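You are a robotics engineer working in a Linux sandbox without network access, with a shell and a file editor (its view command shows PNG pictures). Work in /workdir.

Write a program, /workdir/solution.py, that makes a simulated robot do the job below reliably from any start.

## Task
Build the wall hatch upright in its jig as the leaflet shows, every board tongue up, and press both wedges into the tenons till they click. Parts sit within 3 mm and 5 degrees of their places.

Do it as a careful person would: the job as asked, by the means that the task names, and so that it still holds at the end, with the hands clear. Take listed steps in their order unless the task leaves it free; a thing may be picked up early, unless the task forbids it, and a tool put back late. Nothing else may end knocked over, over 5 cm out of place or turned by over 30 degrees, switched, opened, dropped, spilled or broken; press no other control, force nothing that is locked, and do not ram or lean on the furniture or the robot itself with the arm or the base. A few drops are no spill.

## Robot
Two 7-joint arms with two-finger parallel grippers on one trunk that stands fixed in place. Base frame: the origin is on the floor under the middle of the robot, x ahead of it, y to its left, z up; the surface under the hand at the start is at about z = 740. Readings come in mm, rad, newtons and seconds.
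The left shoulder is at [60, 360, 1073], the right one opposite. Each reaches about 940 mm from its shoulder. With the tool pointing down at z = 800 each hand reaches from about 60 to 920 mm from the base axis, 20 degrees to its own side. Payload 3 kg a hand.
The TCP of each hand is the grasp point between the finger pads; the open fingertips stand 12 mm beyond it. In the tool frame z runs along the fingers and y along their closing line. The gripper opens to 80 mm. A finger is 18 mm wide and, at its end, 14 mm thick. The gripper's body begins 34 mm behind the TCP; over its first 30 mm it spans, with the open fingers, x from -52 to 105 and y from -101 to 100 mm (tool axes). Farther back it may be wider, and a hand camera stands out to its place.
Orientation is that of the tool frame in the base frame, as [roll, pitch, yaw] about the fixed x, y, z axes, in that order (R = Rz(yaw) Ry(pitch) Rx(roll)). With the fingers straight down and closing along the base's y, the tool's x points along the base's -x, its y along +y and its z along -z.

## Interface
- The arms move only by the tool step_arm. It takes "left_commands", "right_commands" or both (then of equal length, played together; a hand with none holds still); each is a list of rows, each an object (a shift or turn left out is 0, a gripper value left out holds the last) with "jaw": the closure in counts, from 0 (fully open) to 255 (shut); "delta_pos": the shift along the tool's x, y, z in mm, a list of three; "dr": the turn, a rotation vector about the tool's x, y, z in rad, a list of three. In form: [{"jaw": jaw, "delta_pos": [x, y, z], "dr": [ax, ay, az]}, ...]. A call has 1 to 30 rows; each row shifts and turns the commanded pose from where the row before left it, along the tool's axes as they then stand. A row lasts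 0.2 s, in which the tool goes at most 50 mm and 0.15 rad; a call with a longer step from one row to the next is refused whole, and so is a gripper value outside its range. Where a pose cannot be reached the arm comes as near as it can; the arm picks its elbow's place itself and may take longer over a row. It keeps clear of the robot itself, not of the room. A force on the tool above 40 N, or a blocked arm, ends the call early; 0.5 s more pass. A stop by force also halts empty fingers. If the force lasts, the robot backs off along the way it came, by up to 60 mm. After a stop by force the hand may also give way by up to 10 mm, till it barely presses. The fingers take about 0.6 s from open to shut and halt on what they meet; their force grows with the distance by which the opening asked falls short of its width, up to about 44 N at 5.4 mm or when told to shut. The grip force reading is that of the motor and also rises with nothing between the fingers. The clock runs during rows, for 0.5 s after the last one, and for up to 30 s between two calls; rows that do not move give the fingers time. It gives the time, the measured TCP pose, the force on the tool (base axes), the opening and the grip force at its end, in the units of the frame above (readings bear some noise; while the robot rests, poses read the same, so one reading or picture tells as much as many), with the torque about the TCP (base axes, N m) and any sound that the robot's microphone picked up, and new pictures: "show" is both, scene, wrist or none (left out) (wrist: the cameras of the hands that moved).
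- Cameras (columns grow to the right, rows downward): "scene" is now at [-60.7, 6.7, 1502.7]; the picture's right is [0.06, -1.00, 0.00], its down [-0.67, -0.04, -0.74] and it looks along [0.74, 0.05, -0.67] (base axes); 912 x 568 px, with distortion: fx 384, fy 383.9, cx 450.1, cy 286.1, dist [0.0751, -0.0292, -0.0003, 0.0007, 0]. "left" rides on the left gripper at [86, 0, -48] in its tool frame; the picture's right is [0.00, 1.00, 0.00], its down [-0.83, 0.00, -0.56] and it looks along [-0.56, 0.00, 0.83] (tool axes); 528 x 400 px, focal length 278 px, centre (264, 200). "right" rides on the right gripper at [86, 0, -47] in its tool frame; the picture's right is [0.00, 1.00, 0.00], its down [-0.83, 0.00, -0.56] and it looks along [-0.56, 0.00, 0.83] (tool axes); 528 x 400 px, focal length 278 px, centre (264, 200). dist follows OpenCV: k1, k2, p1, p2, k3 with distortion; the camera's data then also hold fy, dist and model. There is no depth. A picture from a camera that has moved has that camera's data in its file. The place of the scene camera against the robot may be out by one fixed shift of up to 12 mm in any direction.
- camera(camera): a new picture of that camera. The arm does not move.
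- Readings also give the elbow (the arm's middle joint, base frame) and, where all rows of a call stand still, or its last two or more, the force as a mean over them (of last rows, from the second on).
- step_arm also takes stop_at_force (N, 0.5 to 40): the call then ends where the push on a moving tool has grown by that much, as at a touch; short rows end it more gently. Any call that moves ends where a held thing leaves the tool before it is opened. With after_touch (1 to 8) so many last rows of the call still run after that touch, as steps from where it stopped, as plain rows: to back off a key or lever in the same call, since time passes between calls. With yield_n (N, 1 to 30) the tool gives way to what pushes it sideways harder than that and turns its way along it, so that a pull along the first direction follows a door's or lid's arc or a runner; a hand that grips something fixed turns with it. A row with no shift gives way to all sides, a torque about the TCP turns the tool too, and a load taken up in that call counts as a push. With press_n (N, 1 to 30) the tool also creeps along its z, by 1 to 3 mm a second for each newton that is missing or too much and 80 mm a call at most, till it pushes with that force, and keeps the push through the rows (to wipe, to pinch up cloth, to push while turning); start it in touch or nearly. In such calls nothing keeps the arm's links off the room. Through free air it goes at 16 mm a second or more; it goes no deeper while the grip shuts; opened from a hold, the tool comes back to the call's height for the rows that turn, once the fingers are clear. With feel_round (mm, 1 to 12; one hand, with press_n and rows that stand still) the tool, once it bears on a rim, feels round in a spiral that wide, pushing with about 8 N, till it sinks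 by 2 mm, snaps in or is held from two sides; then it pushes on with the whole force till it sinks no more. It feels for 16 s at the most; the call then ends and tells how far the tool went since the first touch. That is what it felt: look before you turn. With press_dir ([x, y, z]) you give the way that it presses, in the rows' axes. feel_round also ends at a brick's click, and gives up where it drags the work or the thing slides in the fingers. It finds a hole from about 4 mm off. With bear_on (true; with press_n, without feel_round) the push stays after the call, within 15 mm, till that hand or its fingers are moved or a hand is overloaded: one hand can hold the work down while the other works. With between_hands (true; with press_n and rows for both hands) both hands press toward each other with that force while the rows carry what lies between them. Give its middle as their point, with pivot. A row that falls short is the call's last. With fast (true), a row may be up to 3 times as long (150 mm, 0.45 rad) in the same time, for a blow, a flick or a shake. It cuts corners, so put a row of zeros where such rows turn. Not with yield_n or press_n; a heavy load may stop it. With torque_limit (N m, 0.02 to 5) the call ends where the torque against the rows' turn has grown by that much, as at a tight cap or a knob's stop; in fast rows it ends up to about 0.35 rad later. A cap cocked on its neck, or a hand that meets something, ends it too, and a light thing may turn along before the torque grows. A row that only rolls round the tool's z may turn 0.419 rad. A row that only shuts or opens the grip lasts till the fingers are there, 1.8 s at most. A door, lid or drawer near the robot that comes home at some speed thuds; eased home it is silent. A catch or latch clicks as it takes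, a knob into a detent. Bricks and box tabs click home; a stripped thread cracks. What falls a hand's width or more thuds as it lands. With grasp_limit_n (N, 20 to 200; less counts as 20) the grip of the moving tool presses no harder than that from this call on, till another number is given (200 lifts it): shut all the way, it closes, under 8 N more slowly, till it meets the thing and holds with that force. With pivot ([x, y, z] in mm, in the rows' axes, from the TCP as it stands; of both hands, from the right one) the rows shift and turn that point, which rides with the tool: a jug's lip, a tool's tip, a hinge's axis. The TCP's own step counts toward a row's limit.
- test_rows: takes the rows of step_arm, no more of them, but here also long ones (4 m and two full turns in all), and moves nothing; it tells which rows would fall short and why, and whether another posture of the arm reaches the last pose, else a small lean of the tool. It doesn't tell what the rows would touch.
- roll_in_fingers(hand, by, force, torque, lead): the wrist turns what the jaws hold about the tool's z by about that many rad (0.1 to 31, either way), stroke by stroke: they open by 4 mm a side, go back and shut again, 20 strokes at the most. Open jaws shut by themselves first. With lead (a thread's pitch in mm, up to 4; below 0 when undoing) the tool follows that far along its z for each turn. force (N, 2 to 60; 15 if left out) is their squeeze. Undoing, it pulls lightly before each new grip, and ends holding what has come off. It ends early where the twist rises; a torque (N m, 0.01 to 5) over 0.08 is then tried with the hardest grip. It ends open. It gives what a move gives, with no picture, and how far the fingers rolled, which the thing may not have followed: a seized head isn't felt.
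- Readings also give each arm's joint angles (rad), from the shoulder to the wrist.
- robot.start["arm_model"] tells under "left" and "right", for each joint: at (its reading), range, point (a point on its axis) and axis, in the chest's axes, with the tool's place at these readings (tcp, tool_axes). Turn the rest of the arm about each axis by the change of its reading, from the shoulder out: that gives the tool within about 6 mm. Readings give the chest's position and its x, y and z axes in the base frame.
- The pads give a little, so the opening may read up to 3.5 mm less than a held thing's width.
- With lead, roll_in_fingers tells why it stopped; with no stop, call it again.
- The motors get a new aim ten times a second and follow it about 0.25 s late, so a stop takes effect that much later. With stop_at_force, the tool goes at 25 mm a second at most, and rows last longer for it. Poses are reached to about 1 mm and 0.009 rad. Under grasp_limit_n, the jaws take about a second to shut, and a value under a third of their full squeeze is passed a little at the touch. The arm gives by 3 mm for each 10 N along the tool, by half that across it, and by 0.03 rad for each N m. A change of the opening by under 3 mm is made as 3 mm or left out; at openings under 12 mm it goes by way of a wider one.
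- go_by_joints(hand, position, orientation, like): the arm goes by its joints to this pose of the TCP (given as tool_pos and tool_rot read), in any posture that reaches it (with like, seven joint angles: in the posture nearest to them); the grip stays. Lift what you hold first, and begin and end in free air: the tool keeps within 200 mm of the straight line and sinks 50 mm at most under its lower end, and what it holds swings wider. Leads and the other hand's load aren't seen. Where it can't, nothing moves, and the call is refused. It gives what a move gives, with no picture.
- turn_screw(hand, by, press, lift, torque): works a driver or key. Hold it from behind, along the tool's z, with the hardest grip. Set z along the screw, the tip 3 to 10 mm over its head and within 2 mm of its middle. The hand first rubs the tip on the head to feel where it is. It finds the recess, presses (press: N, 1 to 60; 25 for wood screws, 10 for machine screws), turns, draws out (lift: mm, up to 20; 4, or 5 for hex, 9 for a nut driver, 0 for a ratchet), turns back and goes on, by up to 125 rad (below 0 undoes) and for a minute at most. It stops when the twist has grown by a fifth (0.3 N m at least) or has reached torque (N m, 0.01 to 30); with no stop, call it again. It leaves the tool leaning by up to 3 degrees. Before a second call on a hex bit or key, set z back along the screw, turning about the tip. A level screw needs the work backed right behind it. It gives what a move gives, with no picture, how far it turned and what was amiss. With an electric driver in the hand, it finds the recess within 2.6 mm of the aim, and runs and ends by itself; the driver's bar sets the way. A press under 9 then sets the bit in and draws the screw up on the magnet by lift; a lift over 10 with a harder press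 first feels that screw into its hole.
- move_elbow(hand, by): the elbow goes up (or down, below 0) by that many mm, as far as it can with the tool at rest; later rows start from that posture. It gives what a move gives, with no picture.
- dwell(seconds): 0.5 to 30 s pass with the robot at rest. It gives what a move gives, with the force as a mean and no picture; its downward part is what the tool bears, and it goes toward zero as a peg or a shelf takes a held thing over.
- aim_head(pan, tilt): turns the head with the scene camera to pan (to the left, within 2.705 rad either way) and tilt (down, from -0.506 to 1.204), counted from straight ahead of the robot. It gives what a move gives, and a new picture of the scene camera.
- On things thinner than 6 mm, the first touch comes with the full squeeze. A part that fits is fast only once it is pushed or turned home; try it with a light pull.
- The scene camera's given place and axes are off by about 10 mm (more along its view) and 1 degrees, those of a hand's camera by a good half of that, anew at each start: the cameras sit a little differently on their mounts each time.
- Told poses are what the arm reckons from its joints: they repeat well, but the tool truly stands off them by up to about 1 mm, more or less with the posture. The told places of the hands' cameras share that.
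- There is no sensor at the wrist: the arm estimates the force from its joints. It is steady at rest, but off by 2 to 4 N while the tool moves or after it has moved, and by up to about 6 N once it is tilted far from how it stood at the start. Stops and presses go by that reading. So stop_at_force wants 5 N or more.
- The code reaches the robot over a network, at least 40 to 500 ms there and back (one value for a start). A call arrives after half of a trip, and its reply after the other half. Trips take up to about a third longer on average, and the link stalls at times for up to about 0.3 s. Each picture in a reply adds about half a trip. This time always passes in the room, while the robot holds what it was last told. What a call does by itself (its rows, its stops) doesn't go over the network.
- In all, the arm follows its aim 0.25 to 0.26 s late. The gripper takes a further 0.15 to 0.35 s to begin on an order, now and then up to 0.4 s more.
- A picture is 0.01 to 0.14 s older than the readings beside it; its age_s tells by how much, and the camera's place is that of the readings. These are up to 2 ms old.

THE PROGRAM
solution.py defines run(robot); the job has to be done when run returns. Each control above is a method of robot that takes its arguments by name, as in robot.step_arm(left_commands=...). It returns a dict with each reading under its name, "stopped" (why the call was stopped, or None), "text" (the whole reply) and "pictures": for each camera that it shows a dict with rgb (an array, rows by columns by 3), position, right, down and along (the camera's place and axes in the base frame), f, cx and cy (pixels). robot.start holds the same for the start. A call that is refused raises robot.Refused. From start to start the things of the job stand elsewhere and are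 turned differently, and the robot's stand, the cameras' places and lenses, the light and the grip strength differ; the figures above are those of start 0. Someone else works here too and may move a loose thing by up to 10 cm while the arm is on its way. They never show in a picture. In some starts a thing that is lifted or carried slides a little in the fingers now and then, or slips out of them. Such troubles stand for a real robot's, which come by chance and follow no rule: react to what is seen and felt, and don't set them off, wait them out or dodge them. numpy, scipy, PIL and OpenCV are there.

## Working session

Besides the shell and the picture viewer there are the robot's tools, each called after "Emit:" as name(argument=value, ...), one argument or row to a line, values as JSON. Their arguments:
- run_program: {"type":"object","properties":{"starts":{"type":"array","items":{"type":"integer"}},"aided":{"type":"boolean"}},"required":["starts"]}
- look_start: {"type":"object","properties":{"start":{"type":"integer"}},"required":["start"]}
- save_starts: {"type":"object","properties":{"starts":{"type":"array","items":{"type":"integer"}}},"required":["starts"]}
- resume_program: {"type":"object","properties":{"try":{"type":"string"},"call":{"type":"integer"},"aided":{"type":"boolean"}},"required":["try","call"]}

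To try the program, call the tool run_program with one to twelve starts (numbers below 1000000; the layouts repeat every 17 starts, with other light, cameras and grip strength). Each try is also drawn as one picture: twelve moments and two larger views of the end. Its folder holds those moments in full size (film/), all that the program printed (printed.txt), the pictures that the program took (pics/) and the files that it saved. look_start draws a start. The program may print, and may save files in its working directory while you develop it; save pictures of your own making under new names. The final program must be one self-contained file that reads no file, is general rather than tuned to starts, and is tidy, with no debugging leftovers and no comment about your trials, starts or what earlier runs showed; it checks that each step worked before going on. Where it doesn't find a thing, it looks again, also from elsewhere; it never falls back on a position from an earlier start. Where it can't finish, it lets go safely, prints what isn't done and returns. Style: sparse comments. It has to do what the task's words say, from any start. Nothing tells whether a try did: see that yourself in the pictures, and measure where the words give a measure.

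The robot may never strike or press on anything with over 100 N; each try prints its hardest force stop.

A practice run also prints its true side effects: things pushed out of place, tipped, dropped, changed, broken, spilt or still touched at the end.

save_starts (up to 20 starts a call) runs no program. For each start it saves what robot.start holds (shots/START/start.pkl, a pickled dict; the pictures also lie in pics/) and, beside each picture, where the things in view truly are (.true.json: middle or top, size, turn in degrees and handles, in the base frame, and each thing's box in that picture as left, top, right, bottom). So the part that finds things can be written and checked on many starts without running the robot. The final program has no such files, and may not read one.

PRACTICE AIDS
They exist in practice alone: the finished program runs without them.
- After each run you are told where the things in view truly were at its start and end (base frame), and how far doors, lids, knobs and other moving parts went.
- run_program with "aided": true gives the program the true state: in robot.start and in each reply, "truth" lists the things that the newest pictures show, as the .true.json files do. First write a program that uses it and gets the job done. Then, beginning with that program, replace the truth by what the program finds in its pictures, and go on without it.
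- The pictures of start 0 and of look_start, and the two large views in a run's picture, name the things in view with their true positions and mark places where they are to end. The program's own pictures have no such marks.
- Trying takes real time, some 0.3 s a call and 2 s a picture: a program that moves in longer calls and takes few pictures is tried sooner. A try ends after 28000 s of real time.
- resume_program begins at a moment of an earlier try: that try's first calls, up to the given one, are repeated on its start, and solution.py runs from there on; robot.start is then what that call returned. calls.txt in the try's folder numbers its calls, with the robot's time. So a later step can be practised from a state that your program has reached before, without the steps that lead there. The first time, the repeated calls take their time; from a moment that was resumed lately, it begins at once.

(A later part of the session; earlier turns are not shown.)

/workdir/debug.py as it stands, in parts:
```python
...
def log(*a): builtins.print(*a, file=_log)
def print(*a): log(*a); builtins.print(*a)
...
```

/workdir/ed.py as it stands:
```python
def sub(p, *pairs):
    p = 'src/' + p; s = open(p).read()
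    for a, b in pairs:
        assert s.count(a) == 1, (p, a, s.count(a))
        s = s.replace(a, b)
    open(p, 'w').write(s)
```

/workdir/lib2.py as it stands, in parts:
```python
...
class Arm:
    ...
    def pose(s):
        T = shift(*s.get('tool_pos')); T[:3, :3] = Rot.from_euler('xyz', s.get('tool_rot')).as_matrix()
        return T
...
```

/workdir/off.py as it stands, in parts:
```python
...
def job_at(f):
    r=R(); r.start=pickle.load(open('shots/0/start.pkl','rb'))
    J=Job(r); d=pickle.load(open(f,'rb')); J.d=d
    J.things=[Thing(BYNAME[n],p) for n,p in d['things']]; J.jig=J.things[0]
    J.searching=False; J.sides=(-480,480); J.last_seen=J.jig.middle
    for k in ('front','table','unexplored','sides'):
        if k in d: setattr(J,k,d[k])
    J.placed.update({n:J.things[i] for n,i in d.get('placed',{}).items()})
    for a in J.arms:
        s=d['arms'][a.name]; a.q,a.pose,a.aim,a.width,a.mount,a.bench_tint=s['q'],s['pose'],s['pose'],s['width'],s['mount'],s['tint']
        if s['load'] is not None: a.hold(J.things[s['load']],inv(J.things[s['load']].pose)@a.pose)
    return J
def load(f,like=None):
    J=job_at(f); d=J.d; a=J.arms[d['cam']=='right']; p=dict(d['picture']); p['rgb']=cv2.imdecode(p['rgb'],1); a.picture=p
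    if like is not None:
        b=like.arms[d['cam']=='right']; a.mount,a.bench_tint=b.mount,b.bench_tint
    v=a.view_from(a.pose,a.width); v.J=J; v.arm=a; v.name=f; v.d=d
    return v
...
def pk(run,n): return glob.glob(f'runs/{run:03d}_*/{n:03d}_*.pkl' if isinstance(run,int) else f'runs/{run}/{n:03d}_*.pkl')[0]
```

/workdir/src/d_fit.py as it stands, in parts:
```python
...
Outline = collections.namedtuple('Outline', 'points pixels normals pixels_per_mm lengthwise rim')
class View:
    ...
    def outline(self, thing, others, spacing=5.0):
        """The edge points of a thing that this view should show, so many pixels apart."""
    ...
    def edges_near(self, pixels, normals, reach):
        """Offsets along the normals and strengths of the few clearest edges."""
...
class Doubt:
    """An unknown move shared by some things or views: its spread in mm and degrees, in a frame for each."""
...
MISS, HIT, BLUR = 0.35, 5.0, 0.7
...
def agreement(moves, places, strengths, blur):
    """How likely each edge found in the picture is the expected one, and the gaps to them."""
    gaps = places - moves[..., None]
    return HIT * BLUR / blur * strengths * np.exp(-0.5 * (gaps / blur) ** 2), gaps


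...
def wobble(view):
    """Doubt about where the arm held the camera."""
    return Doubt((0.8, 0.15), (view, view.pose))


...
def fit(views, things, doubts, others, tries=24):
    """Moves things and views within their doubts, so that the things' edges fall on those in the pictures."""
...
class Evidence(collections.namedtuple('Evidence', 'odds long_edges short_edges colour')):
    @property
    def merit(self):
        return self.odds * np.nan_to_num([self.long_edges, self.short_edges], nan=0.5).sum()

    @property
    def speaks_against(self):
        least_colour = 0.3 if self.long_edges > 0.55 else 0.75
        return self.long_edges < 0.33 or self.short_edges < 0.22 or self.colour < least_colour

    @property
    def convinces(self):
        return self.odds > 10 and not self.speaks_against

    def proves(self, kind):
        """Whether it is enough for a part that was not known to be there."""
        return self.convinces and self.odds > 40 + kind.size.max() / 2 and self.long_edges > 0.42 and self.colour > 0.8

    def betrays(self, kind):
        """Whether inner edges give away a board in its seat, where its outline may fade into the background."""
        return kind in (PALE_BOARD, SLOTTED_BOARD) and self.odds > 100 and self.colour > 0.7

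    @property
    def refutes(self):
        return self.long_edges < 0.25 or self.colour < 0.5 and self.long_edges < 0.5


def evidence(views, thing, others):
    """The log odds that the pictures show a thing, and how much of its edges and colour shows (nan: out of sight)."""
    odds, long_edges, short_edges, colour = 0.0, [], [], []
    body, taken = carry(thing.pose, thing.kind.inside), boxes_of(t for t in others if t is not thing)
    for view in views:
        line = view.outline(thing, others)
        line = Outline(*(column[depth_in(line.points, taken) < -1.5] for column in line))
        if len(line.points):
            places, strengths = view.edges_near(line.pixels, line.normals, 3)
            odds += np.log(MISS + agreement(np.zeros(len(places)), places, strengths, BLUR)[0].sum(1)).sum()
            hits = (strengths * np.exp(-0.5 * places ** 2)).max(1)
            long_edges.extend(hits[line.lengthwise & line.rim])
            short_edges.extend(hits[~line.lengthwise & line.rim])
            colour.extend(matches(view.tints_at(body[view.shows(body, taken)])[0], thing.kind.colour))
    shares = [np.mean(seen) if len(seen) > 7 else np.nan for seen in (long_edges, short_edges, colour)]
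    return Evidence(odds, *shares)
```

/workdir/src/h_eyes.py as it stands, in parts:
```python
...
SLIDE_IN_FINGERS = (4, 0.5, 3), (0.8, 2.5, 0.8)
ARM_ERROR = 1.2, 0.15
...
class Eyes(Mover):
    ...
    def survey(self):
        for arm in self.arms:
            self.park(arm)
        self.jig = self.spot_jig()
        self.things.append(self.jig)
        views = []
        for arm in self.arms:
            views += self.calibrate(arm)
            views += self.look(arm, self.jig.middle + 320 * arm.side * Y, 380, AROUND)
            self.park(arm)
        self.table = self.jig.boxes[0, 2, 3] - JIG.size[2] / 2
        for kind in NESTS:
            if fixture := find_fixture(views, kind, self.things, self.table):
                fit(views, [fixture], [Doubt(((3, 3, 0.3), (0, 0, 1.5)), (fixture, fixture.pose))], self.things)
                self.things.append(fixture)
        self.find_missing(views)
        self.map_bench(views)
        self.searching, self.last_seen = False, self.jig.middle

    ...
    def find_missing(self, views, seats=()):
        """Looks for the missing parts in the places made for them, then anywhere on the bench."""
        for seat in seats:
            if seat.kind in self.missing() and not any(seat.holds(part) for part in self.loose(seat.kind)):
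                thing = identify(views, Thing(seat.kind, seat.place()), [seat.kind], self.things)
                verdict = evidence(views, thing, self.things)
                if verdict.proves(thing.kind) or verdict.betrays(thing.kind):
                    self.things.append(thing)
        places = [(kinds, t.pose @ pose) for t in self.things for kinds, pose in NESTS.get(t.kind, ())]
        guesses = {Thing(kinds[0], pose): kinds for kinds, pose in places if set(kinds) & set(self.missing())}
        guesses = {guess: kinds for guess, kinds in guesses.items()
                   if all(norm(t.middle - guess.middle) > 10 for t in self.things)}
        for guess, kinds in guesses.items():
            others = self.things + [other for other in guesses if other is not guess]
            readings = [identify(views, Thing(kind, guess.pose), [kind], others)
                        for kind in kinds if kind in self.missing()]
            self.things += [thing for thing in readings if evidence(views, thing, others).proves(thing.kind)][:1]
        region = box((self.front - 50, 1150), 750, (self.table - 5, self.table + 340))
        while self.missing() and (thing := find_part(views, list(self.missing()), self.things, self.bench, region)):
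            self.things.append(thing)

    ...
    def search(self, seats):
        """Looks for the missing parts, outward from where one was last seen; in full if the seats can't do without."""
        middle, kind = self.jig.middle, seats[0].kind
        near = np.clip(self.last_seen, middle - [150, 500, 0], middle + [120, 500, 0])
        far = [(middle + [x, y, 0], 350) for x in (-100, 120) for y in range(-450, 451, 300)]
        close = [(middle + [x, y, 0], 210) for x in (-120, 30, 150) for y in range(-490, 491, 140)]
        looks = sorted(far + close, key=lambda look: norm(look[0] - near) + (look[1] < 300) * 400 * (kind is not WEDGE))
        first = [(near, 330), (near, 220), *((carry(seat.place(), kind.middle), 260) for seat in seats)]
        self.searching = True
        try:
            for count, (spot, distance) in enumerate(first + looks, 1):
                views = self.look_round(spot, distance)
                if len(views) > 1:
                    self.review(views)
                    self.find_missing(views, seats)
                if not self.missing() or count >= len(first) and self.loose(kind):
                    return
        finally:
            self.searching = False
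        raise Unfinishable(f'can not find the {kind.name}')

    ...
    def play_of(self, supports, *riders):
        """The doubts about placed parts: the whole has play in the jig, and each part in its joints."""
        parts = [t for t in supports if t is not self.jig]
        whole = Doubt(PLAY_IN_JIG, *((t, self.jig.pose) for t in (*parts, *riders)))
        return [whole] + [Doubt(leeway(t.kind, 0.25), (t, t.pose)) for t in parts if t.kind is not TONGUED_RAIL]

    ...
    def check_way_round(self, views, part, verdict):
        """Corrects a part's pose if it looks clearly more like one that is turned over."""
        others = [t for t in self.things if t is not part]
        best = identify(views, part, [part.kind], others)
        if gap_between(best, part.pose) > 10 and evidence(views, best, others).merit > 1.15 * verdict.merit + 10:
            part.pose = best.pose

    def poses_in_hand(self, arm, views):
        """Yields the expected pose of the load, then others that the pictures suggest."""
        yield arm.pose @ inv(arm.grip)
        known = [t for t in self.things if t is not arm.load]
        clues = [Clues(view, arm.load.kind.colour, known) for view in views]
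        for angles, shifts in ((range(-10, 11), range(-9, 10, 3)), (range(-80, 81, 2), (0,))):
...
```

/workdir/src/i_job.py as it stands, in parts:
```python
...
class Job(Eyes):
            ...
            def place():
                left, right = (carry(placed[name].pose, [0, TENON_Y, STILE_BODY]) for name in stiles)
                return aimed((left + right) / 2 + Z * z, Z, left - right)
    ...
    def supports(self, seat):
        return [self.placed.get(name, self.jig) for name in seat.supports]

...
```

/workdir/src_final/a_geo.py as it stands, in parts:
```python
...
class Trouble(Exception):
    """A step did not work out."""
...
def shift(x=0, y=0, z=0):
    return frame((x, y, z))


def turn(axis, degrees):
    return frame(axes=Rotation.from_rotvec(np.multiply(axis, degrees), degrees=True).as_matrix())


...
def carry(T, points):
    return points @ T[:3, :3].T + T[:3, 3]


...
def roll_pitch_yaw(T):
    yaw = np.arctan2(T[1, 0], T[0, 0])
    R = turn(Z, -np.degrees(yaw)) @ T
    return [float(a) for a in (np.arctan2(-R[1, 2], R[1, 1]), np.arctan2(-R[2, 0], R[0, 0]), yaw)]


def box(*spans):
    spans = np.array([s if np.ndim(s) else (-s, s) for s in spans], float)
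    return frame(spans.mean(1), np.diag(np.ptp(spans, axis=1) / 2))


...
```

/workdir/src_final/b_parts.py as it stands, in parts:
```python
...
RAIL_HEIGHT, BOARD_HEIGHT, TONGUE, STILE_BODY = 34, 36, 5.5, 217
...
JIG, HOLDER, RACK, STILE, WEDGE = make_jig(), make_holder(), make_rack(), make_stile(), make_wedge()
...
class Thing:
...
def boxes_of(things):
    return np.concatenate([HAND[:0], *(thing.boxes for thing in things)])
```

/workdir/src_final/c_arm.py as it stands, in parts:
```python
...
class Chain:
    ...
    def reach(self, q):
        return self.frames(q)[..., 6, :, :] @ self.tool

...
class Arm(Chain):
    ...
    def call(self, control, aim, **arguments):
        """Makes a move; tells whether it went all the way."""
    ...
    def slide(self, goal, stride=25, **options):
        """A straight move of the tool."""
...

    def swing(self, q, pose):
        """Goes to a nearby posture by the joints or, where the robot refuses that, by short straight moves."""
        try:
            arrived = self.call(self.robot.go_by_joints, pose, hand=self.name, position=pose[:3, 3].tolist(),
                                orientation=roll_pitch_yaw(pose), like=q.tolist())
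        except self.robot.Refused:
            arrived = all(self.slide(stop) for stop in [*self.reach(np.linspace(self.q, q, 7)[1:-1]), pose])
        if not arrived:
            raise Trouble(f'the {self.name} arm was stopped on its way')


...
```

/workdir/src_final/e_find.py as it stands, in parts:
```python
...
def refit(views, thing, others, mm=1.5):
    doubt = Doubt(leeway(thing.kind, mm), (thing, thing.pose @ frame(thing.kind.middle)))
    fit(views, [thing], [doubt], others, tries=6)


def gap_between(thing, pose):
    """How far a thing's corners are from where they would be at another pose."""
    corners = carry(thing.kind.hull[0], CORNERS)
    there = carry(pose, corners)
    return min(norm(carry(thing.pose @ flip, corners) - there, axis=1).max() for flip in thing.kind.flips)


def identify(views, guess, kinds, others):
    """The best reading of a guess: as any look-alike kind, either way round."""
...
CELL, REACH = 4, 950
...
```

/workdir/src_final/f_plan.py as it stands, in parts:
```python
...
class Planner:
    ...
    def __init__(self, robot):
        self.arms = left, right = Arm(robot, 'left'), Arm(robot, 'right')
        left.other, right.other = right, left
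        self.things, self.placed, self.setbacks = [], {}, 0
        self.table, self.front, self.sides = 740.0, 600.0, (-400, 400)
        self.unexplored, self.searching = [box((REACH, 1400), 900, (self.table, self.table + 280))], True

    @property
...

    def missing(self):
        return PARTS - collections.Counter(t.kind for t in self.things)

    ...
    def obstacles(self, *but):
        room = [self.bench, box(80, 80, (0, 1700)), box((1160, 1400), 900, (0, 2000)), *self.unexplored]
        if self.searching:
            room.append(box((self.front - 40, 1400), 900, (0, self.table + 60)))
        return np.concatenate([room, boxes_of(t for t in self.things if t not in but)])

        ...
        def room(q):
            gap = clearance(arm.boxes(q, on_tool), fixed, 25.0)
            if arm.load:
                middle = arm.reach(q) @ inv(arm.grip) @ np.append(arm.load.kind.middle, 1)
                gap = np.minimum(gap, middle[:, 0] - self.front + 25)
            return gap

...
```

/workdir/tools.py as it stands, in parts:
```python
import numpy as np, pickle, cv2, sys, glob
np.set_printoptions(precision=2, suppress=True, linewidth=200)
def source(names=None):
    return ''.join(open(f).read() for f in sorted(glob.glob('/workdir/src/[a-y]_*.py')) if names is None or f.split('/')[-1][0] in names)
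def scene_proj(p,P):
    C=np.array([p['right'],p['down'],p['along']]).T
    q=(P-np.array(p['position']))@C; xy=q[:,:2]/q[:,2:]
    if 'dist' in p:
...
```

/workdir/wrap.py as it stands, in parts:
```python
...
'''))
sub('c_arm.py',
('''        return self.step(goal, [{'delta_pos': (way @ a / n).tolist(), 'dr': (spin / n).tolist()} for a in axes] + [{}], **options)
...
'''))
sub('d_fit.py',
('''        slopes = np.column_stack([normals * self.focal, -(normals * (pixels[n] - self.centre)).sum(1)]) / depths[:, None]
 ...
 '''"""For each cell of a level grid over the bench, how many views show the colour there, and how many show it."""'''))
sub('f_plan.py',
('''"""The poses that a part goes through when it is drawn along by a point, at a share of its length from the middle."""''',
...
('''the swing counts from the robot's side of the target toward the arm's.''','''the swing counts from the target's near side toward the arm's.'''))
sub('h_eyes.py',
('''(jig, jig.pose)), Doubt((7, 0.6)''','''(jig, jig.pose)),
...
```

```bash
cd /workdir && export OMP_NUM_THREADS=1 OPENBLAS_NUM_THREADS=1; cat > t45.py <<'EOF'
from off import *
import re
def cases(pattern, want):
    for f in sorted(glob.glob(pattern)):
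        run=f.split('/')[1]; on=False; seat=None; groups=[]
        for l in open(f):
            m=re.match(r'> \d+ insert (left|right) (\w+ \w+)',l)
            if m: seat=m[2]; fresh=True
            if l.startswith('>'):
                on='measure' in l and ' 0.8]' in l
                if on: groups.append((seat,[]))
            m=re.match(r'\s*(\d+) shot',l)
            if on and m: groups[-1][1].append(int(m[1]))
        for seat,g in groups:
            if len(g)>1 and any(w in seat for w in want): yield run,seat,g
def fitted(run,seatname,g,wrong=None):
    J=job_at(pk(run,g[0])); vs=[load(pk(run,n)) for n in g]
    seat=[s for st in J.steps for s in st if s.name==seatname][0]; arm=[a for a in J.arms if a.load][0]; part=arm.load; sup=J.supports(seat)
    if wrong is not None: part.pose=part.pose@part.kind.core@wrong@inv(part.kind.core)
    doubts=[Doubt(SLIDE_IN_FINGERS,(part,arm.pose)),Doubt(ARM_ERROR,(part,arm.pose),(vs[0],arm.pose)),*J.play_of(sup)]
    fit(vs,[part,*sup],doubts+[wobble(v) for v in vs],J.things)
    return J,vs,part
def readings(vs,part,others):
    out=[]; kind=part.kind
    for h in [np.eye(4)]+[turn(a,180) for a in (X,Y,Z)]:
        t=Thing(kind,part.pose@kind.core@h@inv(kind.core))
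        if not any(gap_between(u,t.pose)<5 for u in out): out.append(t)
    for t in out: refit(vs,t,others)
    return out
if __name__=='__main__':
  for run,seat,g in cases(sys.argv[1],sys.argv[2:]):
    try: J,vs,part=fitted(run,seat,g)
    except IndexError: continue
    others=[t for t in J.things if t is not part]
    print(run,'%-11s'%seat,g[0],len(g),'%4.0f %.2f %.2f |'%evidence(vs,part,others)[:3],' | '.join('%4.0f %.2f %.2f'%evidence(vs,t,others)[:3] for t in readings(vs,part,others)),flush=True)
EOF
python t45.py 'runs/029*/log.txt' stile
```

```text
029_start104 left stile  101 3  511 0.71 0.62 |  504 0.71 0.61 |  490 0.70 0.46 |  303 0.61 0.44 |  317 0.62 0.52
029_start104 right stile 149 2  348 0.74 0.64 |  368 0.75 0.62 |  294 0.70 0.40 |  119 0.54 0.27 |  173 0.58 0.38
029_start105 left stile  102 3  433 0.74 0.62 |  434 0.74 0.62 |  419 0.73 0.54 |  261 0.67 0.45 |  280 0.69 0.53
029_start105 right stile 148 2  478 0.78 0.56 |  477 0.78 0.57 |  452 0.76 0.48 |   82 0.56 0.31 |   99 0.58 0.33
029_start105 right stile 210 3  507 0.75 0.44 |  514 0.75 0.48 |  549 0.74 0.50 |  236 0.65 0.51 |  196 0.65 0.41
029_start108 left stile  105 3  566 0.75 0.60 |  565 0.74 0.58 |  521 0.74 0.38 |  283 0.65 0.43 |  286 0.65 0.42
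029_start108 right stile 153 3  562 0.76 0.67 |  567 0.75 0.67 |  460 0.70 0.45 |  194 0.53 0.44 |  227 0.55 0.55
029_start110 left stile  99 3  503 0.71 0.58 |  503 0.71 0.57 |  487 0.70 0.52 |  329 0.68 0.45 |  335 0.69 0.51
029_start110 right stile 149 2  448 0.72 0.62 |  448 0.73 0.63 |  397 0.70 0.49 |   29 0.53 0.40 |   59 0.54 0.49
029_start113 left stile  122 3  498 0.70 0.52 |  499 0.70 0.51 |  442 0.69 0.35 |  260 0.63 0.37 |  267 0.63 0.33
029_start113 right stile 169 2  356 0.75 0.64 |  353 0.75 0.64 |  297 0.69 0.46 |   91 0.54 0.28 |  231 0.63 0.42
029_start114 left stile  107 3  556 0.72 0.56 |  560 0.72 0.56 |  537 0.70 0.50 |  280 0.64 0.50 |  270 0.63 0.44
029_start114 right stile 160 2  467 0.77 0.64 |  470 0.78 0.64 |  408 0.75 0.49 |  131 0.62 0.37 |  152 0.63 0.40
029_start116 left stile  120 3  581 0.72 0.60 |  581 0.71 0.60 |  550 0.69 0.52 |  218 0.63 0.45 |  232 0.64 0.50
029_start116 right stile 176 3  639 0.69 0.57 |  636 0.69 0.58 |  560 0.67 0.48 |  194 0.52 0.35 |  219 0.53 0.40
029_start5004 left stile  107 3  549 0.72 0.56 |  553 0.72 0.56 |  541 0.72 0.50 |  316 0.65 0.36 |  321 0.66 0.41
029_start5004 right stile 155 3  531 0.70 0.51 |  528 0.70 0.52 |  435 0.68 0.37 |  152 0.54 0.32 |  175 0.56 0.37
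```

```bash
cd /workdir && export OMP_NUM_THREADS=1 OPENBLAS_NUM_THREADS=1; (time python t45.py 'runs/02[0-4]*/log.txt' stile rail board wedge > v/wr_a.txt) 2> v/wr_a.err & (time python t45.py 'runs/02[6-9]*/log.txt' stile rail board wedge > v/wr_b.txt) 2> v/wr_b.err; wait; wc -l v/wr_*.txt; cat v/wr_*.err
```

```text
  324 v/wr_a.txt
  333 v/wr_b.txt
  657 total

real	7m58.868s
user	7m37.181s
sys	0m8.662s

real	7m56.569s
user	7m36.900s
sys	0m7.512s
```

```bash
cd /workdir && cat > t46.py <<'EOF'
import numpy as np, collections
R=collections.defaultdict(list)
for l in open('v/wr_a.txt').readlines()+open('v/wr_b.txt').readlines():
    p=l.strip().split('|'); w=p[0].split(); name=' '.join(w[1:3]); k='board' if 'board' in name else name if 'rail' in name else w[2]
    rs=np.array([[float(x) for x in q.split()] for q in p[1:]]); base=np.array([float(x) for x in w[-3:]])
    merit=lambda r:r[...,0]*np.nan_to_num(r[...,1:],nan=.5).sum(-1)
    R[k].append((rs[1:,0].max()-rs[0,0], (merit(rs[1:]).max()-10)/merit(base), rs[0,0], (merit(rs[0])-10)/merit(rs[1:]).max(), l.strip()))
for k,v in R.items():
    d=np.array([x[0] for x in v]); m=np.array([x[3] for x in v])
    print(k,len(v),'odds wrong-right pct',np.percentile(d,[0,10,50,75,90,95,100]).round(),'old rule would correct',(m>1.15).mean().round(2),'new(15)',(d<-15).mean().round(2))
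    for x in sorted(v,key=lambda x:-x[0])[:6]: print('    %4.0f %.2f'%x[:2],x[4])
EOF
python t46.py
```

```text
bottom rail 53 odds wrong-right pct [-403. -288. -217. -174. -150. -128.   23.] old rule would correct 0.96 new(15) 0.98
      23 0.50 027_start114 bottom rail 71 3  -17 0.39 0.12 |  -13 0.38 0.13 |   10 0.41 0.16
     -55 0.91 020_start4 bottom rail 70 3  377 0.61 0.68 |  383 0.61 0.68 |  328 0.65 0.73
    -127 0.71 027_start114 bottom rail 115 3  706 0.71 0.69 |  647 0.70 0.69 |  520 0.66 0.71
    -129 0.75 020_start6 bottom rail 69 2  500 0.64 0.68 |  499 0.64 0.68 |  370 0.67 0.70
    -150 0.66 023_start3 bottom rail 88 3  540 0.64 0.58 |  536 0.64 0.57 |  386 0.58 0.57
    -150 0.76 029_start114 bottom rail 70 3  533 0.68 0.62 |  531 0.68 0.61 |  381 0.71 0.70
stile 106 odds wrong-right pct [-196.  -86.  -48.  -24.   -9.   -7.   35.] old rule would correct 0.62 new(15) 0.83
      35 1.12 029_start105 right stile 210 3  506 0.74 0.44 |  512 0.75 0.48 |  547 0.74 0.50 |  233 0.66 0.49 |  207 0.66 0.42
      19 0.85 020_start3 right stile 154 3  433 0.75 0.60 |  430 0.75 0.59 |  449 0.72 0.41 |  114 0.61 0.39 |  138 0.62 0.45
      10 0.96 027_start111 left stile  122 3  539 0.76 0.57 |  533 0.76 0.54 |  543 0.75 0.54 |  346 0.71 0.43 |  349 0.72 0.42
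       1 1.00 024_start19 right stile 162 3  331 0.69 0.40 |  329 0.69 0.41 |  330 0.67 0.45 |  240 0.55 0.34 |  229 0.56 0.36
      -4 0.95 021_start1 left stile  145 3  745 0.69 0.42 |  744 0.69 0.42 |  740 0.69 0.38 |  361 0.62 0.29 |  361 0.62 0.28
      -7 0.91 020_start10 left stile  111 3  567 0.75 0.59 |  571 0.75 0.59 |  564 0.74 0.50 |  336 0.69 0.47 |  327 0.70 0.48
board 312 odds wrong-right pct [-775. -612. -496. -414. -323. -228.  596.] old rule would correct 0.99 new(15) 0.99
     596 2.29 029_start113 board 6     526 7  692 0.37 0.53 |  708 0.37 0.52 | 1304 0.57 0.53
     536 3.98 029_start113 board 6     562 3  203 0.44 0.34 |  199 0.44 0.36 |  735 0.51 0.36
     284 1.66 029_start113 board 6     500 7  782 0.42 0.38 |  830 0.43 0.39 | 1114 0.50 0.44
      25 0.73 029_start110 board 6     498 7  254 0.34 0.39 |  202 0.35 0.43 |  227 0.28 0.36
    -105 0.64 029_start108 board 2     426 3  632 0.62 0.67 |  626 0.62 0.67 |  521 0.52 0.50
    -109 0.66 029_start116 board 2     293 3  614 0.60 0.64 |  600 0.60 0.64 |  491 0.48 0.57
top rail 49 odds wrong-right pct [-343. -304. -202. -145.  -79.  -51.   48.] old rule would correct 0.96 new(15) 0.96
      48 1.12 029_start5004 top rail    692 3  371 0.67 0.56 |  388 0.68 0.59 |  436 0.63 0.57
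      -3 0.91 023_start3 top rail    615 3  671 0.68 0.57 |  666 0.68 0.57 |  663 0.61 0.56
     -49 0.78 026_start102 top rail    488 3  416 0.65 0.52 |  418 0.65 0.51 |  369 0.56 0.49
     -54 0.79 029_start104 top rail    535 3  619 0.68 0.57 |  601 0.68 0.58 |  547 0.63 0.51
     -70 0.83 029_start116 top rail    603 3  770 0.74 0.74 |  772 0.74 0.73 |  702 0.62 0.74
     -81 0.80 027_start116 top rail    471 3  711 0.69 0.74 |  710 0.69 0.74 |  629 0.58 0.73
wedge 137 odds wrong-right pct [-120.  -90.  -63.  -47.  -39.  -28.   93.] old rule would correct 0.96 new(15) 0.96
      93 4.82 024_start18 right wedge 577 3   55 0.47 0.33 |   56 0.52 0.33 |  149 0.73 0.76
      37 2.96 023_start6 right wedge 701 3   32 0.52 0.50 |   36 0.53 0.55 |   73 0.81 0.65
      28 3.94 023_start6 right wedge 681 3   33 0.50 0.36 |   50 0.59 0.45 |   78 0.78 0.78
      11 1.20 023_start6 right wedge 720 3   35 0.48 0.53 |   38 0.41 0.54 |   49 0.56 0.51
       6 1.53 023_start6 right wedge 738 3   37 0.43 0.48 |   42 0.49 0.43 |   48 0.58 0.70
     -22 -0.15 023_start11 left wedge  558 3   15 0.60 0.17 |   34 0.71 0.19 |   12 0.50 0.19
```

```bash
cd /workdir && export OMP_NUM_THREADS=1 OPENBLAS_NUM_THREADS=1; grep -n "truth" runs/029_start5004/log.txt | grep rail | tail -4; cat > t47.py <<'EOF'
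from t45 import *
def own_odds(views,thing,rival,others,spacing=2.5):
    theirs=carry(rival.pose,rival.kind.points); tot=0; n=0; hit=0
    from scipy.spatial import cKDTree
    tree=cKDTree(theirs)
    for view in views:
        line=view.outline(thing,others,spacing)
        line=Outline(*(c[tree.query(line.points)[0]>1.6] for c in line)) if len(line.points) else line
        if len(line.points):
            places,strengths=view.edges_near(line.pixels,line.normals,3)
            tot+=np.log(MISS+agreement(np.zeros(len(places)),places,strengths,BLUR)[0].sum(1)).sum(); n+=len(places)
    return tot,n
if __name__=='__main__':
  for run,seat,g in cases(sys.argv[1],sys.argv[2:]):
    try: J,vs,part=fitted(run,seat,g)
    except IndexError: continue
    others=[t for t in J.things if t is not part]
    k=part.kind; rival=Thing(k,part.pose@k.core@turn(Y,180)@inv(k.core))
    r2=Thing(k,part.pose@k.core@turn(X,180)@inv(k.core))
    if rival.pose[:3,1]@part.pose[:3,1]<0: rival=r2
    a0,b0=own_odds(vs,part,rival,others),own_odds(vs,rival,part,others)
    refit(vs,rival,others); refit(vs,part,others)
    a,b=own_odds(vs,part,rival,others),own_odds(vs,rival,part,others)
    print(run,'%-11s'%seat,g[0],len(g),'plain %4.0f/%d %4.0f/%d diff %4.0f | refit %4.0f/%d %4.0f/%d diff %4.0f'%(*a0,*b0,b0[0]-a0[0],*a,*b,b[0]-a[0]),flush=True)
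EOF
python t47.py 'runs/02[0-4]*/log.txt' stile > v/wr_a2.txt & python t47.py 'runs/02[6-9]*/log.txt' stile > v/wr_b2.txt; wait; cat v/wr_a2.txt v/wr_b2.txt | awk '{print $10, $0}' | sort -rn | head -30;  cat v/wr_a2.txt v/wr_b2.txt | awk '{print $NF, $0}' | sort -rn | head -12
```

```text
1192:   truth grooved rail [673.0, 78.0, 952.0] 21.0 66
1207:   truth grooved rail [673.0, 78.0, 952.0] 21.0 66
1223:   truth grooved rail [785.0, -1.0, 1073.0] -90.0 0
1239:   truth grooved rail [787.0, -1.0, 1020.0] -91.0 0
83 029_start105 right stile 210 3 plain  -18/38   65/82 diff   83 | refit  -19/38   68/83 diff   87
1 024_start19 right stile 162 3 plain    3/21    4/48 diff    1 | refit    2/22   11/48 diff    9
1 023_start3 left stile  121 3 plain   10/18   11/35 diff    1 | refit   13/21    9/31 diff   -3
0 027_start113 left stile  111 3 plain    8/7    8/12 diff    0 | refit    9/8    9/12 diff    0
-1 021_start5 left stile  123 3 plain   30/24   29/56 diff   -1 | refit   30/23   11/43 diff  -20
-4 027_start111 left stile  122 3 plain   15/20   11/39 diff   -4 | refit   13/19   10/38 diff   -3
-8 023_start0 left stile  141 3 plain   18/18   10/24 diff   -8 | refit   20/17    7/22 diff  -14
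-9 027_start117 left stile  105 3 plain   16/19    7/34 diff   -9 | refit   15/18   13/36 diff   -2
-9 026_start105 left stile  104 3 plain   21/22   12/47 diff   -9 | refit   18/20    8/46 diff  -10
-10 026_start104 left stile  101 3 plain   11/18    1/38 diff  -10 | refit   10/19    1/37 diff   -9
-12 023_start13 left stile  108 3 plain   15/14    2/25 diff  -12 | refit   16/14    2/28 diff  -14
-13 020_start10 left stile  111 3 plain   30/25   17/55 diff  -13 | refit   29/26   17/56 diff  -12
-15 026_start107 left stile  100 3 plain   23/24    8/22 diff  -15 | refit   24/23    9/24 diff  -14
-15 020_start3 left stile  105 3 plain   14/12   -1/27 diff  -15 | refit   17/14   -1/29 diff  -18
-17 021_start1 left stile  145 3 plain   38/50   21/43 diff  -17 | refit   34/45   20/42 diff  -14
-19 029_start114 left stile  107 3 plain   15/16   -4/34 diff  -19 | refit   13/15    3/36 diff  -11
-21 029_start104 left stile  101 3 plain   15/22   -6/45 diff  -21 | refit   14/22   -1/47 diff  -15
-21 026_start106 left stile  105 3 plain   24/22    4/53 diff  -21 | refit   21/22    5/56 diff  -16
-21 021_start4 left stile  142 3 plain   16/12   -5/23 diff  -21 | refit   15/12   -3/22 diff  -18
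-23 027_start116 left stile  129 3 plain   33/28   10/29 diff  -23 | refit   33/28   10/27 diff  -23
-24 027_start112 left stile  102 3 plain   23/20   -1/41 diff  -24 | refit   23/20   -5/41 diff  -28
-27 029_start110 left stile  99 3 plain   17/21  -10/44 diff  -27 | refit   18/21   -7/43 diff  -24
-27 020_start2 left stile  107 3 plain   17/23  -10/33 diff  -27 | refit   17/23  -10/34 diff  -26
-28 029_start5004 left stile  107 3 plain   22/17   -6/40 diff  -28 | refit   21/16    0/37 diff  -21
-28 029_start105 left stile  102 3 plain   19/21   -8/43 diff  -28 | refit   20/20   -7/44 diff  -27
-30 024_start18 left stile  101 3 plain   28/20   -2/45 diff  -30 | refit   26/20   -3/48 diff  -30
-30 023_start11 left stile  105 3 plain   21/18   -9/34 diff  -30 | refit   22/18   -7/34 diff  -29
-36 024_start16 left stile  102 3 plain   35/26   -0/28 diff  -36 | refit   38/28   -1/33 diff  -39
-39 029_start105 right stile 148 2 plain   34/28   -5/56 diff  -39 | refit   33/27   -5/54 diff  -38
-42 027_start110 left stile  101 3 plain   23/28  -19/40 diff  -42 | refit   24/30  -20/41 diff  -44
87 029_start105 right stile 210 3 plain  -18/38   65/82 diff   83 | refit  -19/38   68/83 diff   87
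9 024_start19 right stile 162 3 plain    3/21    4/48 diff    1 | refit    2/22   11/48 diff    9
0 027_start113 left stile  111 3 plain    8/7    8/12 diff    0 | refit    9/8    9/12 diff    0
-2 027_start117 left stile  105 3 plain   16/19    7/34 diff   -9 | refit   15/18   13/36 diff   -2
-3 027_start111 left stile  122 3 plain   15/20   11/39 diff   -4 | refit   13/19   10/38 diff   -3
-3 023_start3 left stile  121 3 plain   10/18   11/35 diff    1 | refit   13/21    9/31 diff   -3
-9 026_start104 left stile  101 3 plain   11/18    1/38 diff  -10 | refit   10/19    1/37 diff   -9
-10 026_start105 left stile  104 3 plain   21/22   12/47 diff   -9 | refit   18/20    8/46 diff  -10
-11 029_start114 left stile  107 3 plain   15/16   -4/34 diff  -19 | refit   13/15    3/36 diff  -11
-12 020_start10 left stile  111 3 plain   30/25   17/55 diff  -13 | refit   29/26   17/56 diff  -12
-14 026_start107 left stile  100 3 plain   23/24    8/22 diff  -15 | refit   24/23    9/24 diff  -14
-14 023_start13 left stile  108 3 plain   15/14    2/25 diff  -12 | refit   16/14    2/28 diff  -14
```

```bash
cd /workdir && export OMP_NUM_THREADS=1 OPENBLAS_NUM_THREADS=1; cat > t48.py <<'EOF'
from t47 import *
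for run,seat,g in cases(sys.argv[1],sys.argv[2:]):
    if 'board' in seat and seat[-1] not in '256': continue
    try: J,vs,part=fitted(run,seat,g)
    except IndexError: continue
    others=[t for t in J.things if t is not part]; base=evidence(vs,part,others)
    if not base.convinces: continue
    rs=readings(vs,part,others)[1:]
    ds=[own_odds(vs,r,part,others)[0]-own_odds(vs,part,r,others)[0] for r in rs]
    i=int(np.argmax(ds)); e=evidence(vs,rs[i],others)
    print('%.0f'%ds[i],run,'%-11s'%seat,g[0],len(g),'odds %4.0f %4.0f ratio %.2f'%(base.odds,e.odds,(e.merit-10)/base.merit),np.round(ds),flush=True)
EOF
python t48.py 'runs/02[0-4]*/log.txt' stile rail board wedge > v/wr_a3.txt & python t48.py 'runs/02[6-9]*/log.txt' stile rail board wedge > v/wr_b3.txt; wait; cat v/wr_a3.txt v/wr_b3.txt | sort -rn | head -30
```

```text
854 029_start113 board 6     500 7 odds  524 1069 ratio 2.44 [854.]
468 029_start113 board 6     562 3 odds  201  746 ratio 4.07 [468.]
127 024_start18 right wedge 577 3 odds   53  150 ratio 5.04 [127.]
120 029_start5004 top rail    692 3 odds  371  436 ratio 1.12 [120.]
87 029_start105 right stile 210 3 odds  509  551 ratio 1.11 [  87. -438. -456.]
59 023_start6 right wedge 681 3 odds   35   78 ratio 3.62 [59.]
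48 023_start3 top rail    615 3 odds  671  659 ratio 0.91 [48.]
42 023_start6 right wedge 738 3 odds   38   66 ratio 1.96 [42.]
35 029_start116 top rail    603 3 odds  768  704 ratio 0.83 [35.]
15 029_start105 right wedge 1610 3 odds   24   24 ratio 0.35 [15.]
15 027_start116 top rail    471 3 odds  716  630 ratio 0.80 [15.]
15 023_start6 right wedge 720 3 odds   35   48 ratio 1.13 [15.]
7 024_start19 right stile 162 3 odds  332  330 ratio 0.97 [   7. -162. -178.]
-0 027_start113 left stile  111 3 odds  655  650 ratio 0.97 [  -0. -467. -464.]
-0 023_start3 left stile  121 3 odds  579  593 ratio 0.98 [  -0. -458. -483.]
-3 027_start117 left stile  105 3 odds  634  624 ratio 0.93 [  -3. -530. -547.]
-5 027_start111 left stile  122 3 odds  539  544 ratio 0.97 [  -5. -372. -369.]
-6 023_start13 left wedge  971 3 odds  144  128 ratio 0.71 [-6.]
-7 026_start104 left stile  101 3 odds  547  530 ratio 0.93 [  -7. -363. -375.]
-8 023_start0 left stile  141 3 odds  769  733 ratio 0.93 [  -8. -611. -620.]
-11 029_start114 left stile  107 3 odds  557  536 ratio 0.87 [ -11. -464. -461.]
-11 026_start105 left stile  104 3 odds  631  617 ratio 0.90 [ -11. -483. -515.]
-12 027_start111 left wedge  482 2 odds  107   76 ratio 0.46 [-12.]
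-12 020_start3 left stile  105 3 odds  465  456 ratio 0.93 [ -12. -392. -391.]
-12 020_start2 left wedge  595 2 odds   94   71 ratio 0.56 [-12.]
-13 029_start104 top rail    535 3 odds  620  542 ratio 0.78 [-13.]
-13 020_start10 left stile  111 3 odds  567  563 ratio 0.91 [ -13. -426. -463.]
-14 023_start9 left wedge  725 2 odds  111   83 ratio 0.55 [-14.]
-15 026_start107 left stile  100 3 odds  661  653 ratio 0.95 [ -15. -523. -488.]
-15 023_start13 left stile  108 3 odds  731  717 ratio 0.91 [ -15. -602. -604.]
```

```bash
cd /workdir && cp -r src src_bak7 && cat ed.py && python - <<'EOF'
from ed import sub
sub('f_plan.py',
("""        self.unexplored, self.searching = [box((REACH, 1400), 900, (self.table, self.table + 280))], True
""","""        self.unexplored, self.unseen = [box((REACH, 1400), 900, (self.table, self.table + 280))], [self.clutter]
"""),
("""    def missing(self):
""","""    @property
    def clutter(self):
        \"\"\"The room that things may take which lie on the bench unseen.\"\"\"
        return box((self.front - 40, 1400), 900, (0, self.table + 60))

    def missing(self):
"""),
("""        room = [self.bench, box(80, 80, (0, 1700)), box((1160, 1400), 900, (0, 2000)), *self.unexplored]
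        if self.searching:
            room.append(box((self.front - 40, 1400), 900, (0, self.table + 60)))
""","""        room = [self.bench, box(80, 80, (0, 1700)), box((1160, 1400), 900, (0, 2000)), *self.unexplored, *self.unseen]
"""))
sub('h_eyes.py',
("self.searching, self.last_seen = False, self.jig.middle","self.unseen, self.last_seen = [], self.jig.middle"),
("""                thing = identify(views, Thing(seat.kind, seat.place()), [seat.kind], self.things)
""","""                thing = Thing(seat.kind, seat.place())
                refit(views, thing, self.things)
"""),
("""        first = [(near, 330), (near, 220), *((carry(seat.place(), kind.middle), 260) for seat in seats)]
        self.searching = True
""","""        seated = [Thing(kind, shift(0, 0, 15) @ seat.place()) for seat in seats]
        first = [(near, 330), (near, 220), *((thing.middle, 150 + kind.size.max() / 2) for thing in seated)]
        self.unseen = [self.clutter, *boxes_of(seated)]
"""),
("            self.searching = False\n","            self.unseen = []\n"),
("""            part.pose = best.pose

""","""            part.pose = best.pose
        elif part.kind is STILE:
            upside_down = Thing(STILE, part.pose @ shift(0, 0, STILE_BODY) @ turn(Y, 180))
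            if telling_odds(views, upside_down, part, others) > telling_odds(views, part, upside_down, others) + 20:
                part.pose = upside_down.pose

"""))
sub('d_fit.py',
("""def evidence(views, thing, others):
""","""def edge_odds(places, strengths):
    return np.log(MISS + agreement(np.zeros(len(places)), places, strengths, BLUR)[0].sum(1)).sum()


def telling_odds(views, thing, rival, others):
    \"\"\"The log odds that the pictures show those edges of a thing that a rival reading of it lacks.\"\"\"
    odds, theirs = 0.0, carry(rival.pose, rival.kind.points)
    for view in views:
        line = view.outline(thing, others, 2.5)
        own = np.array([norm(theirs - point, axis=1).min() > 1.6 for point in line.points], bool)
        if own.any():
            odds += edge_odds(*view.edges_near(line.pixels[own], line.normals[own], 3))
    return odds


def evidence(views, thing, others):
"""),
("            odds += np.log(MISS + agreement(np.zeros(len(places)), places, strengths, BLUR)[0].sum(1)).sum()\n","            odds += edge_odds(places, strengths)\n"))
sub('c_arm.py',
("""    def swing(self, q, pose):
        \"\"\"Goes to a nearby posture by the joints or, where the robot refuses that, by short straight moves.\"\"\"
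        try:
            arrived = self.call(self.robot.go_by_joints, pose, hand=self.name, position=pose[:3, 3].tolist(),
                                orientation=roll_pitch_yaw(pose), like=q.tolist())
        except self.robot.Refused:
            arrived = all(self.slide(stop) for stop in [*self.reach(np.linspace(self.q, q, 7)[1:-1]), pose])
        if not arrived:
            raise Trouble(f'the {self.name} arm was stopped on its way')
""","""    def by_joints(self, q, pose):
        \"\"\"Goes to a nearby posture by the joints or, where the robot refuses that, by short straight moves.\"\"\"
        try:
            return self.call(self.robot.go_by_joints, pose, hand=self.name, position=pose[:3, 3].tolist(),
                             orientation=roll_pitch_yaw(pose), like=q.tolist())
        except self.robot.Refused:
            return all(self.slide(stop) for stop in [*self.reach(np.linspace(self.q, q, 7)[1:-1]), pose])

    def swing(self, q, pose):
        \"\"\"The same, but it returns by the way it came if it is stopped.\"\"\"
        start = self.q, self.pose
        if not self.by_joints(q, pose):
            self.by_joints(*start)
            raise Trouble(f'the {self.name} arm was stopped on its way')
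"""))
EOF
sed -i 's/J.searching=False/J.unseen=[]/' off.py; grep -n searching src/* debug.py torture*.py; awk 'length>120{print FILENAME": "FNR}' src/*; ./build.sh torture2.py
export OMP_NUM_THREADS=1 OPENBLAS_NUM_THREADS=1; cat > t49.py <<'EOF'
from t45 import *
for run,seat,g in cases(sys.argv[1],['stile']):
    J,vs,part=fitted(run,seat,g); p=part.pose; J.check_way_round(vs,part,evidence(vs,part,J.things)); a=gap_between(part,p)>10
    J,vs,part=fitted(run,seat,g,turn(X,180)); p=part.pose
    if p[:3,1]@fitted(run,seat,g)[2].pose[:3,1]<0: J,vs,part=fitted(run,seat,g,turn(Y,180)); p=part.pose
    J.check_way_round(vs,part,evidence(vs,part,J.things)); b=gap_between(part,p)>10
    print(run,seat,g[0],'flipped as is',a,'flipped when turned',b,flush=True)
EOF
python t49.py 'runs/029*/log.txt' > v/a.txt & python t49.py 'runs/027*/log.txt' > v/b.txt; wait; cat v/a.txt v/b.txt
```

```text
def sub(p, *pairs):
    p = 'src/' + p; s = open(p).read()
    for a, b in pairs:
        assert s.count(a) == 1, (p, a, s.count(a))
        s = s.replace(a, b)
    open(p, 'w').write(s)
029_start104 left stile 101 flipped as is False flipped when turned False
029_start104 right stile 149 flipped as is False flipped when turned True
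029_start105 left stile 102 flipped as is False flipped when turned False
029_start105 right stile 148 flipped as is False flipped when turned True
029_start105 right stile 210 flipped as is True flipped when turned False
029_start108 left stile 105 flipped as is False flipped when turned True
029_start108 right stile 153 flipped as is False flipped when turned True
029_start110 left stile 99 flipped as is False flipped when turned False
029_start110 right stile 149 flipped as is False flipped when turned True
029_start113 left stile 122 flipped as is False flipped when turned True
029_start113 right stile 169 flipped as is False flipped when turned True
029_start114 left stile 107 flipped as is False flipped when turned False
029_start114 right stile 160 flipped as is False flipped when turned True
029_start116 left stile 120 flipped as is False flipped when turned True
029_start116 right stile 176 flipped as is False flipped when turned True
029_start5004 left stile 107 flipped as is False flipped when turned True
029_start5004 right stile 155 flipped as is False flipped when turned True
027_start110 left stile 101 flipped as is False flipped when turned True
027_start110 right stile 145 flipped as is False flipped when turned True
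027_start111 left stile 122 flipped as is False flipped when turned False
027_start111 right stile 168 flipped as is False flipped when turned True
027_start112 left stile 102 flipped as is False flipped when turned True
027_start112 right stile 149 flipped as is False flipped when turned True
027_start113 left stile 111 flipped as is False flipped when turned False
027_start113 right stile 179 flipped as is False flipped when turned True
027_start114 left stile 176 flipped as is False flipped when turned True
027_start114 right stile 224 flipped as is False flipped when turned True
027_start115 left stile 104 flipped as is False flipped when turned True
027_start115 right stile 148 flipped as is False flipped when turned True
027_start116 left stile 129 flipped as is False flipped when turned True
027_start116 right stile 176 flipped as is False flipped when turned True
027_start117 left stile 105 flipped as is False flipped when turned False
027_start117 right stile 149 flipped as is False flipped when turned True
```

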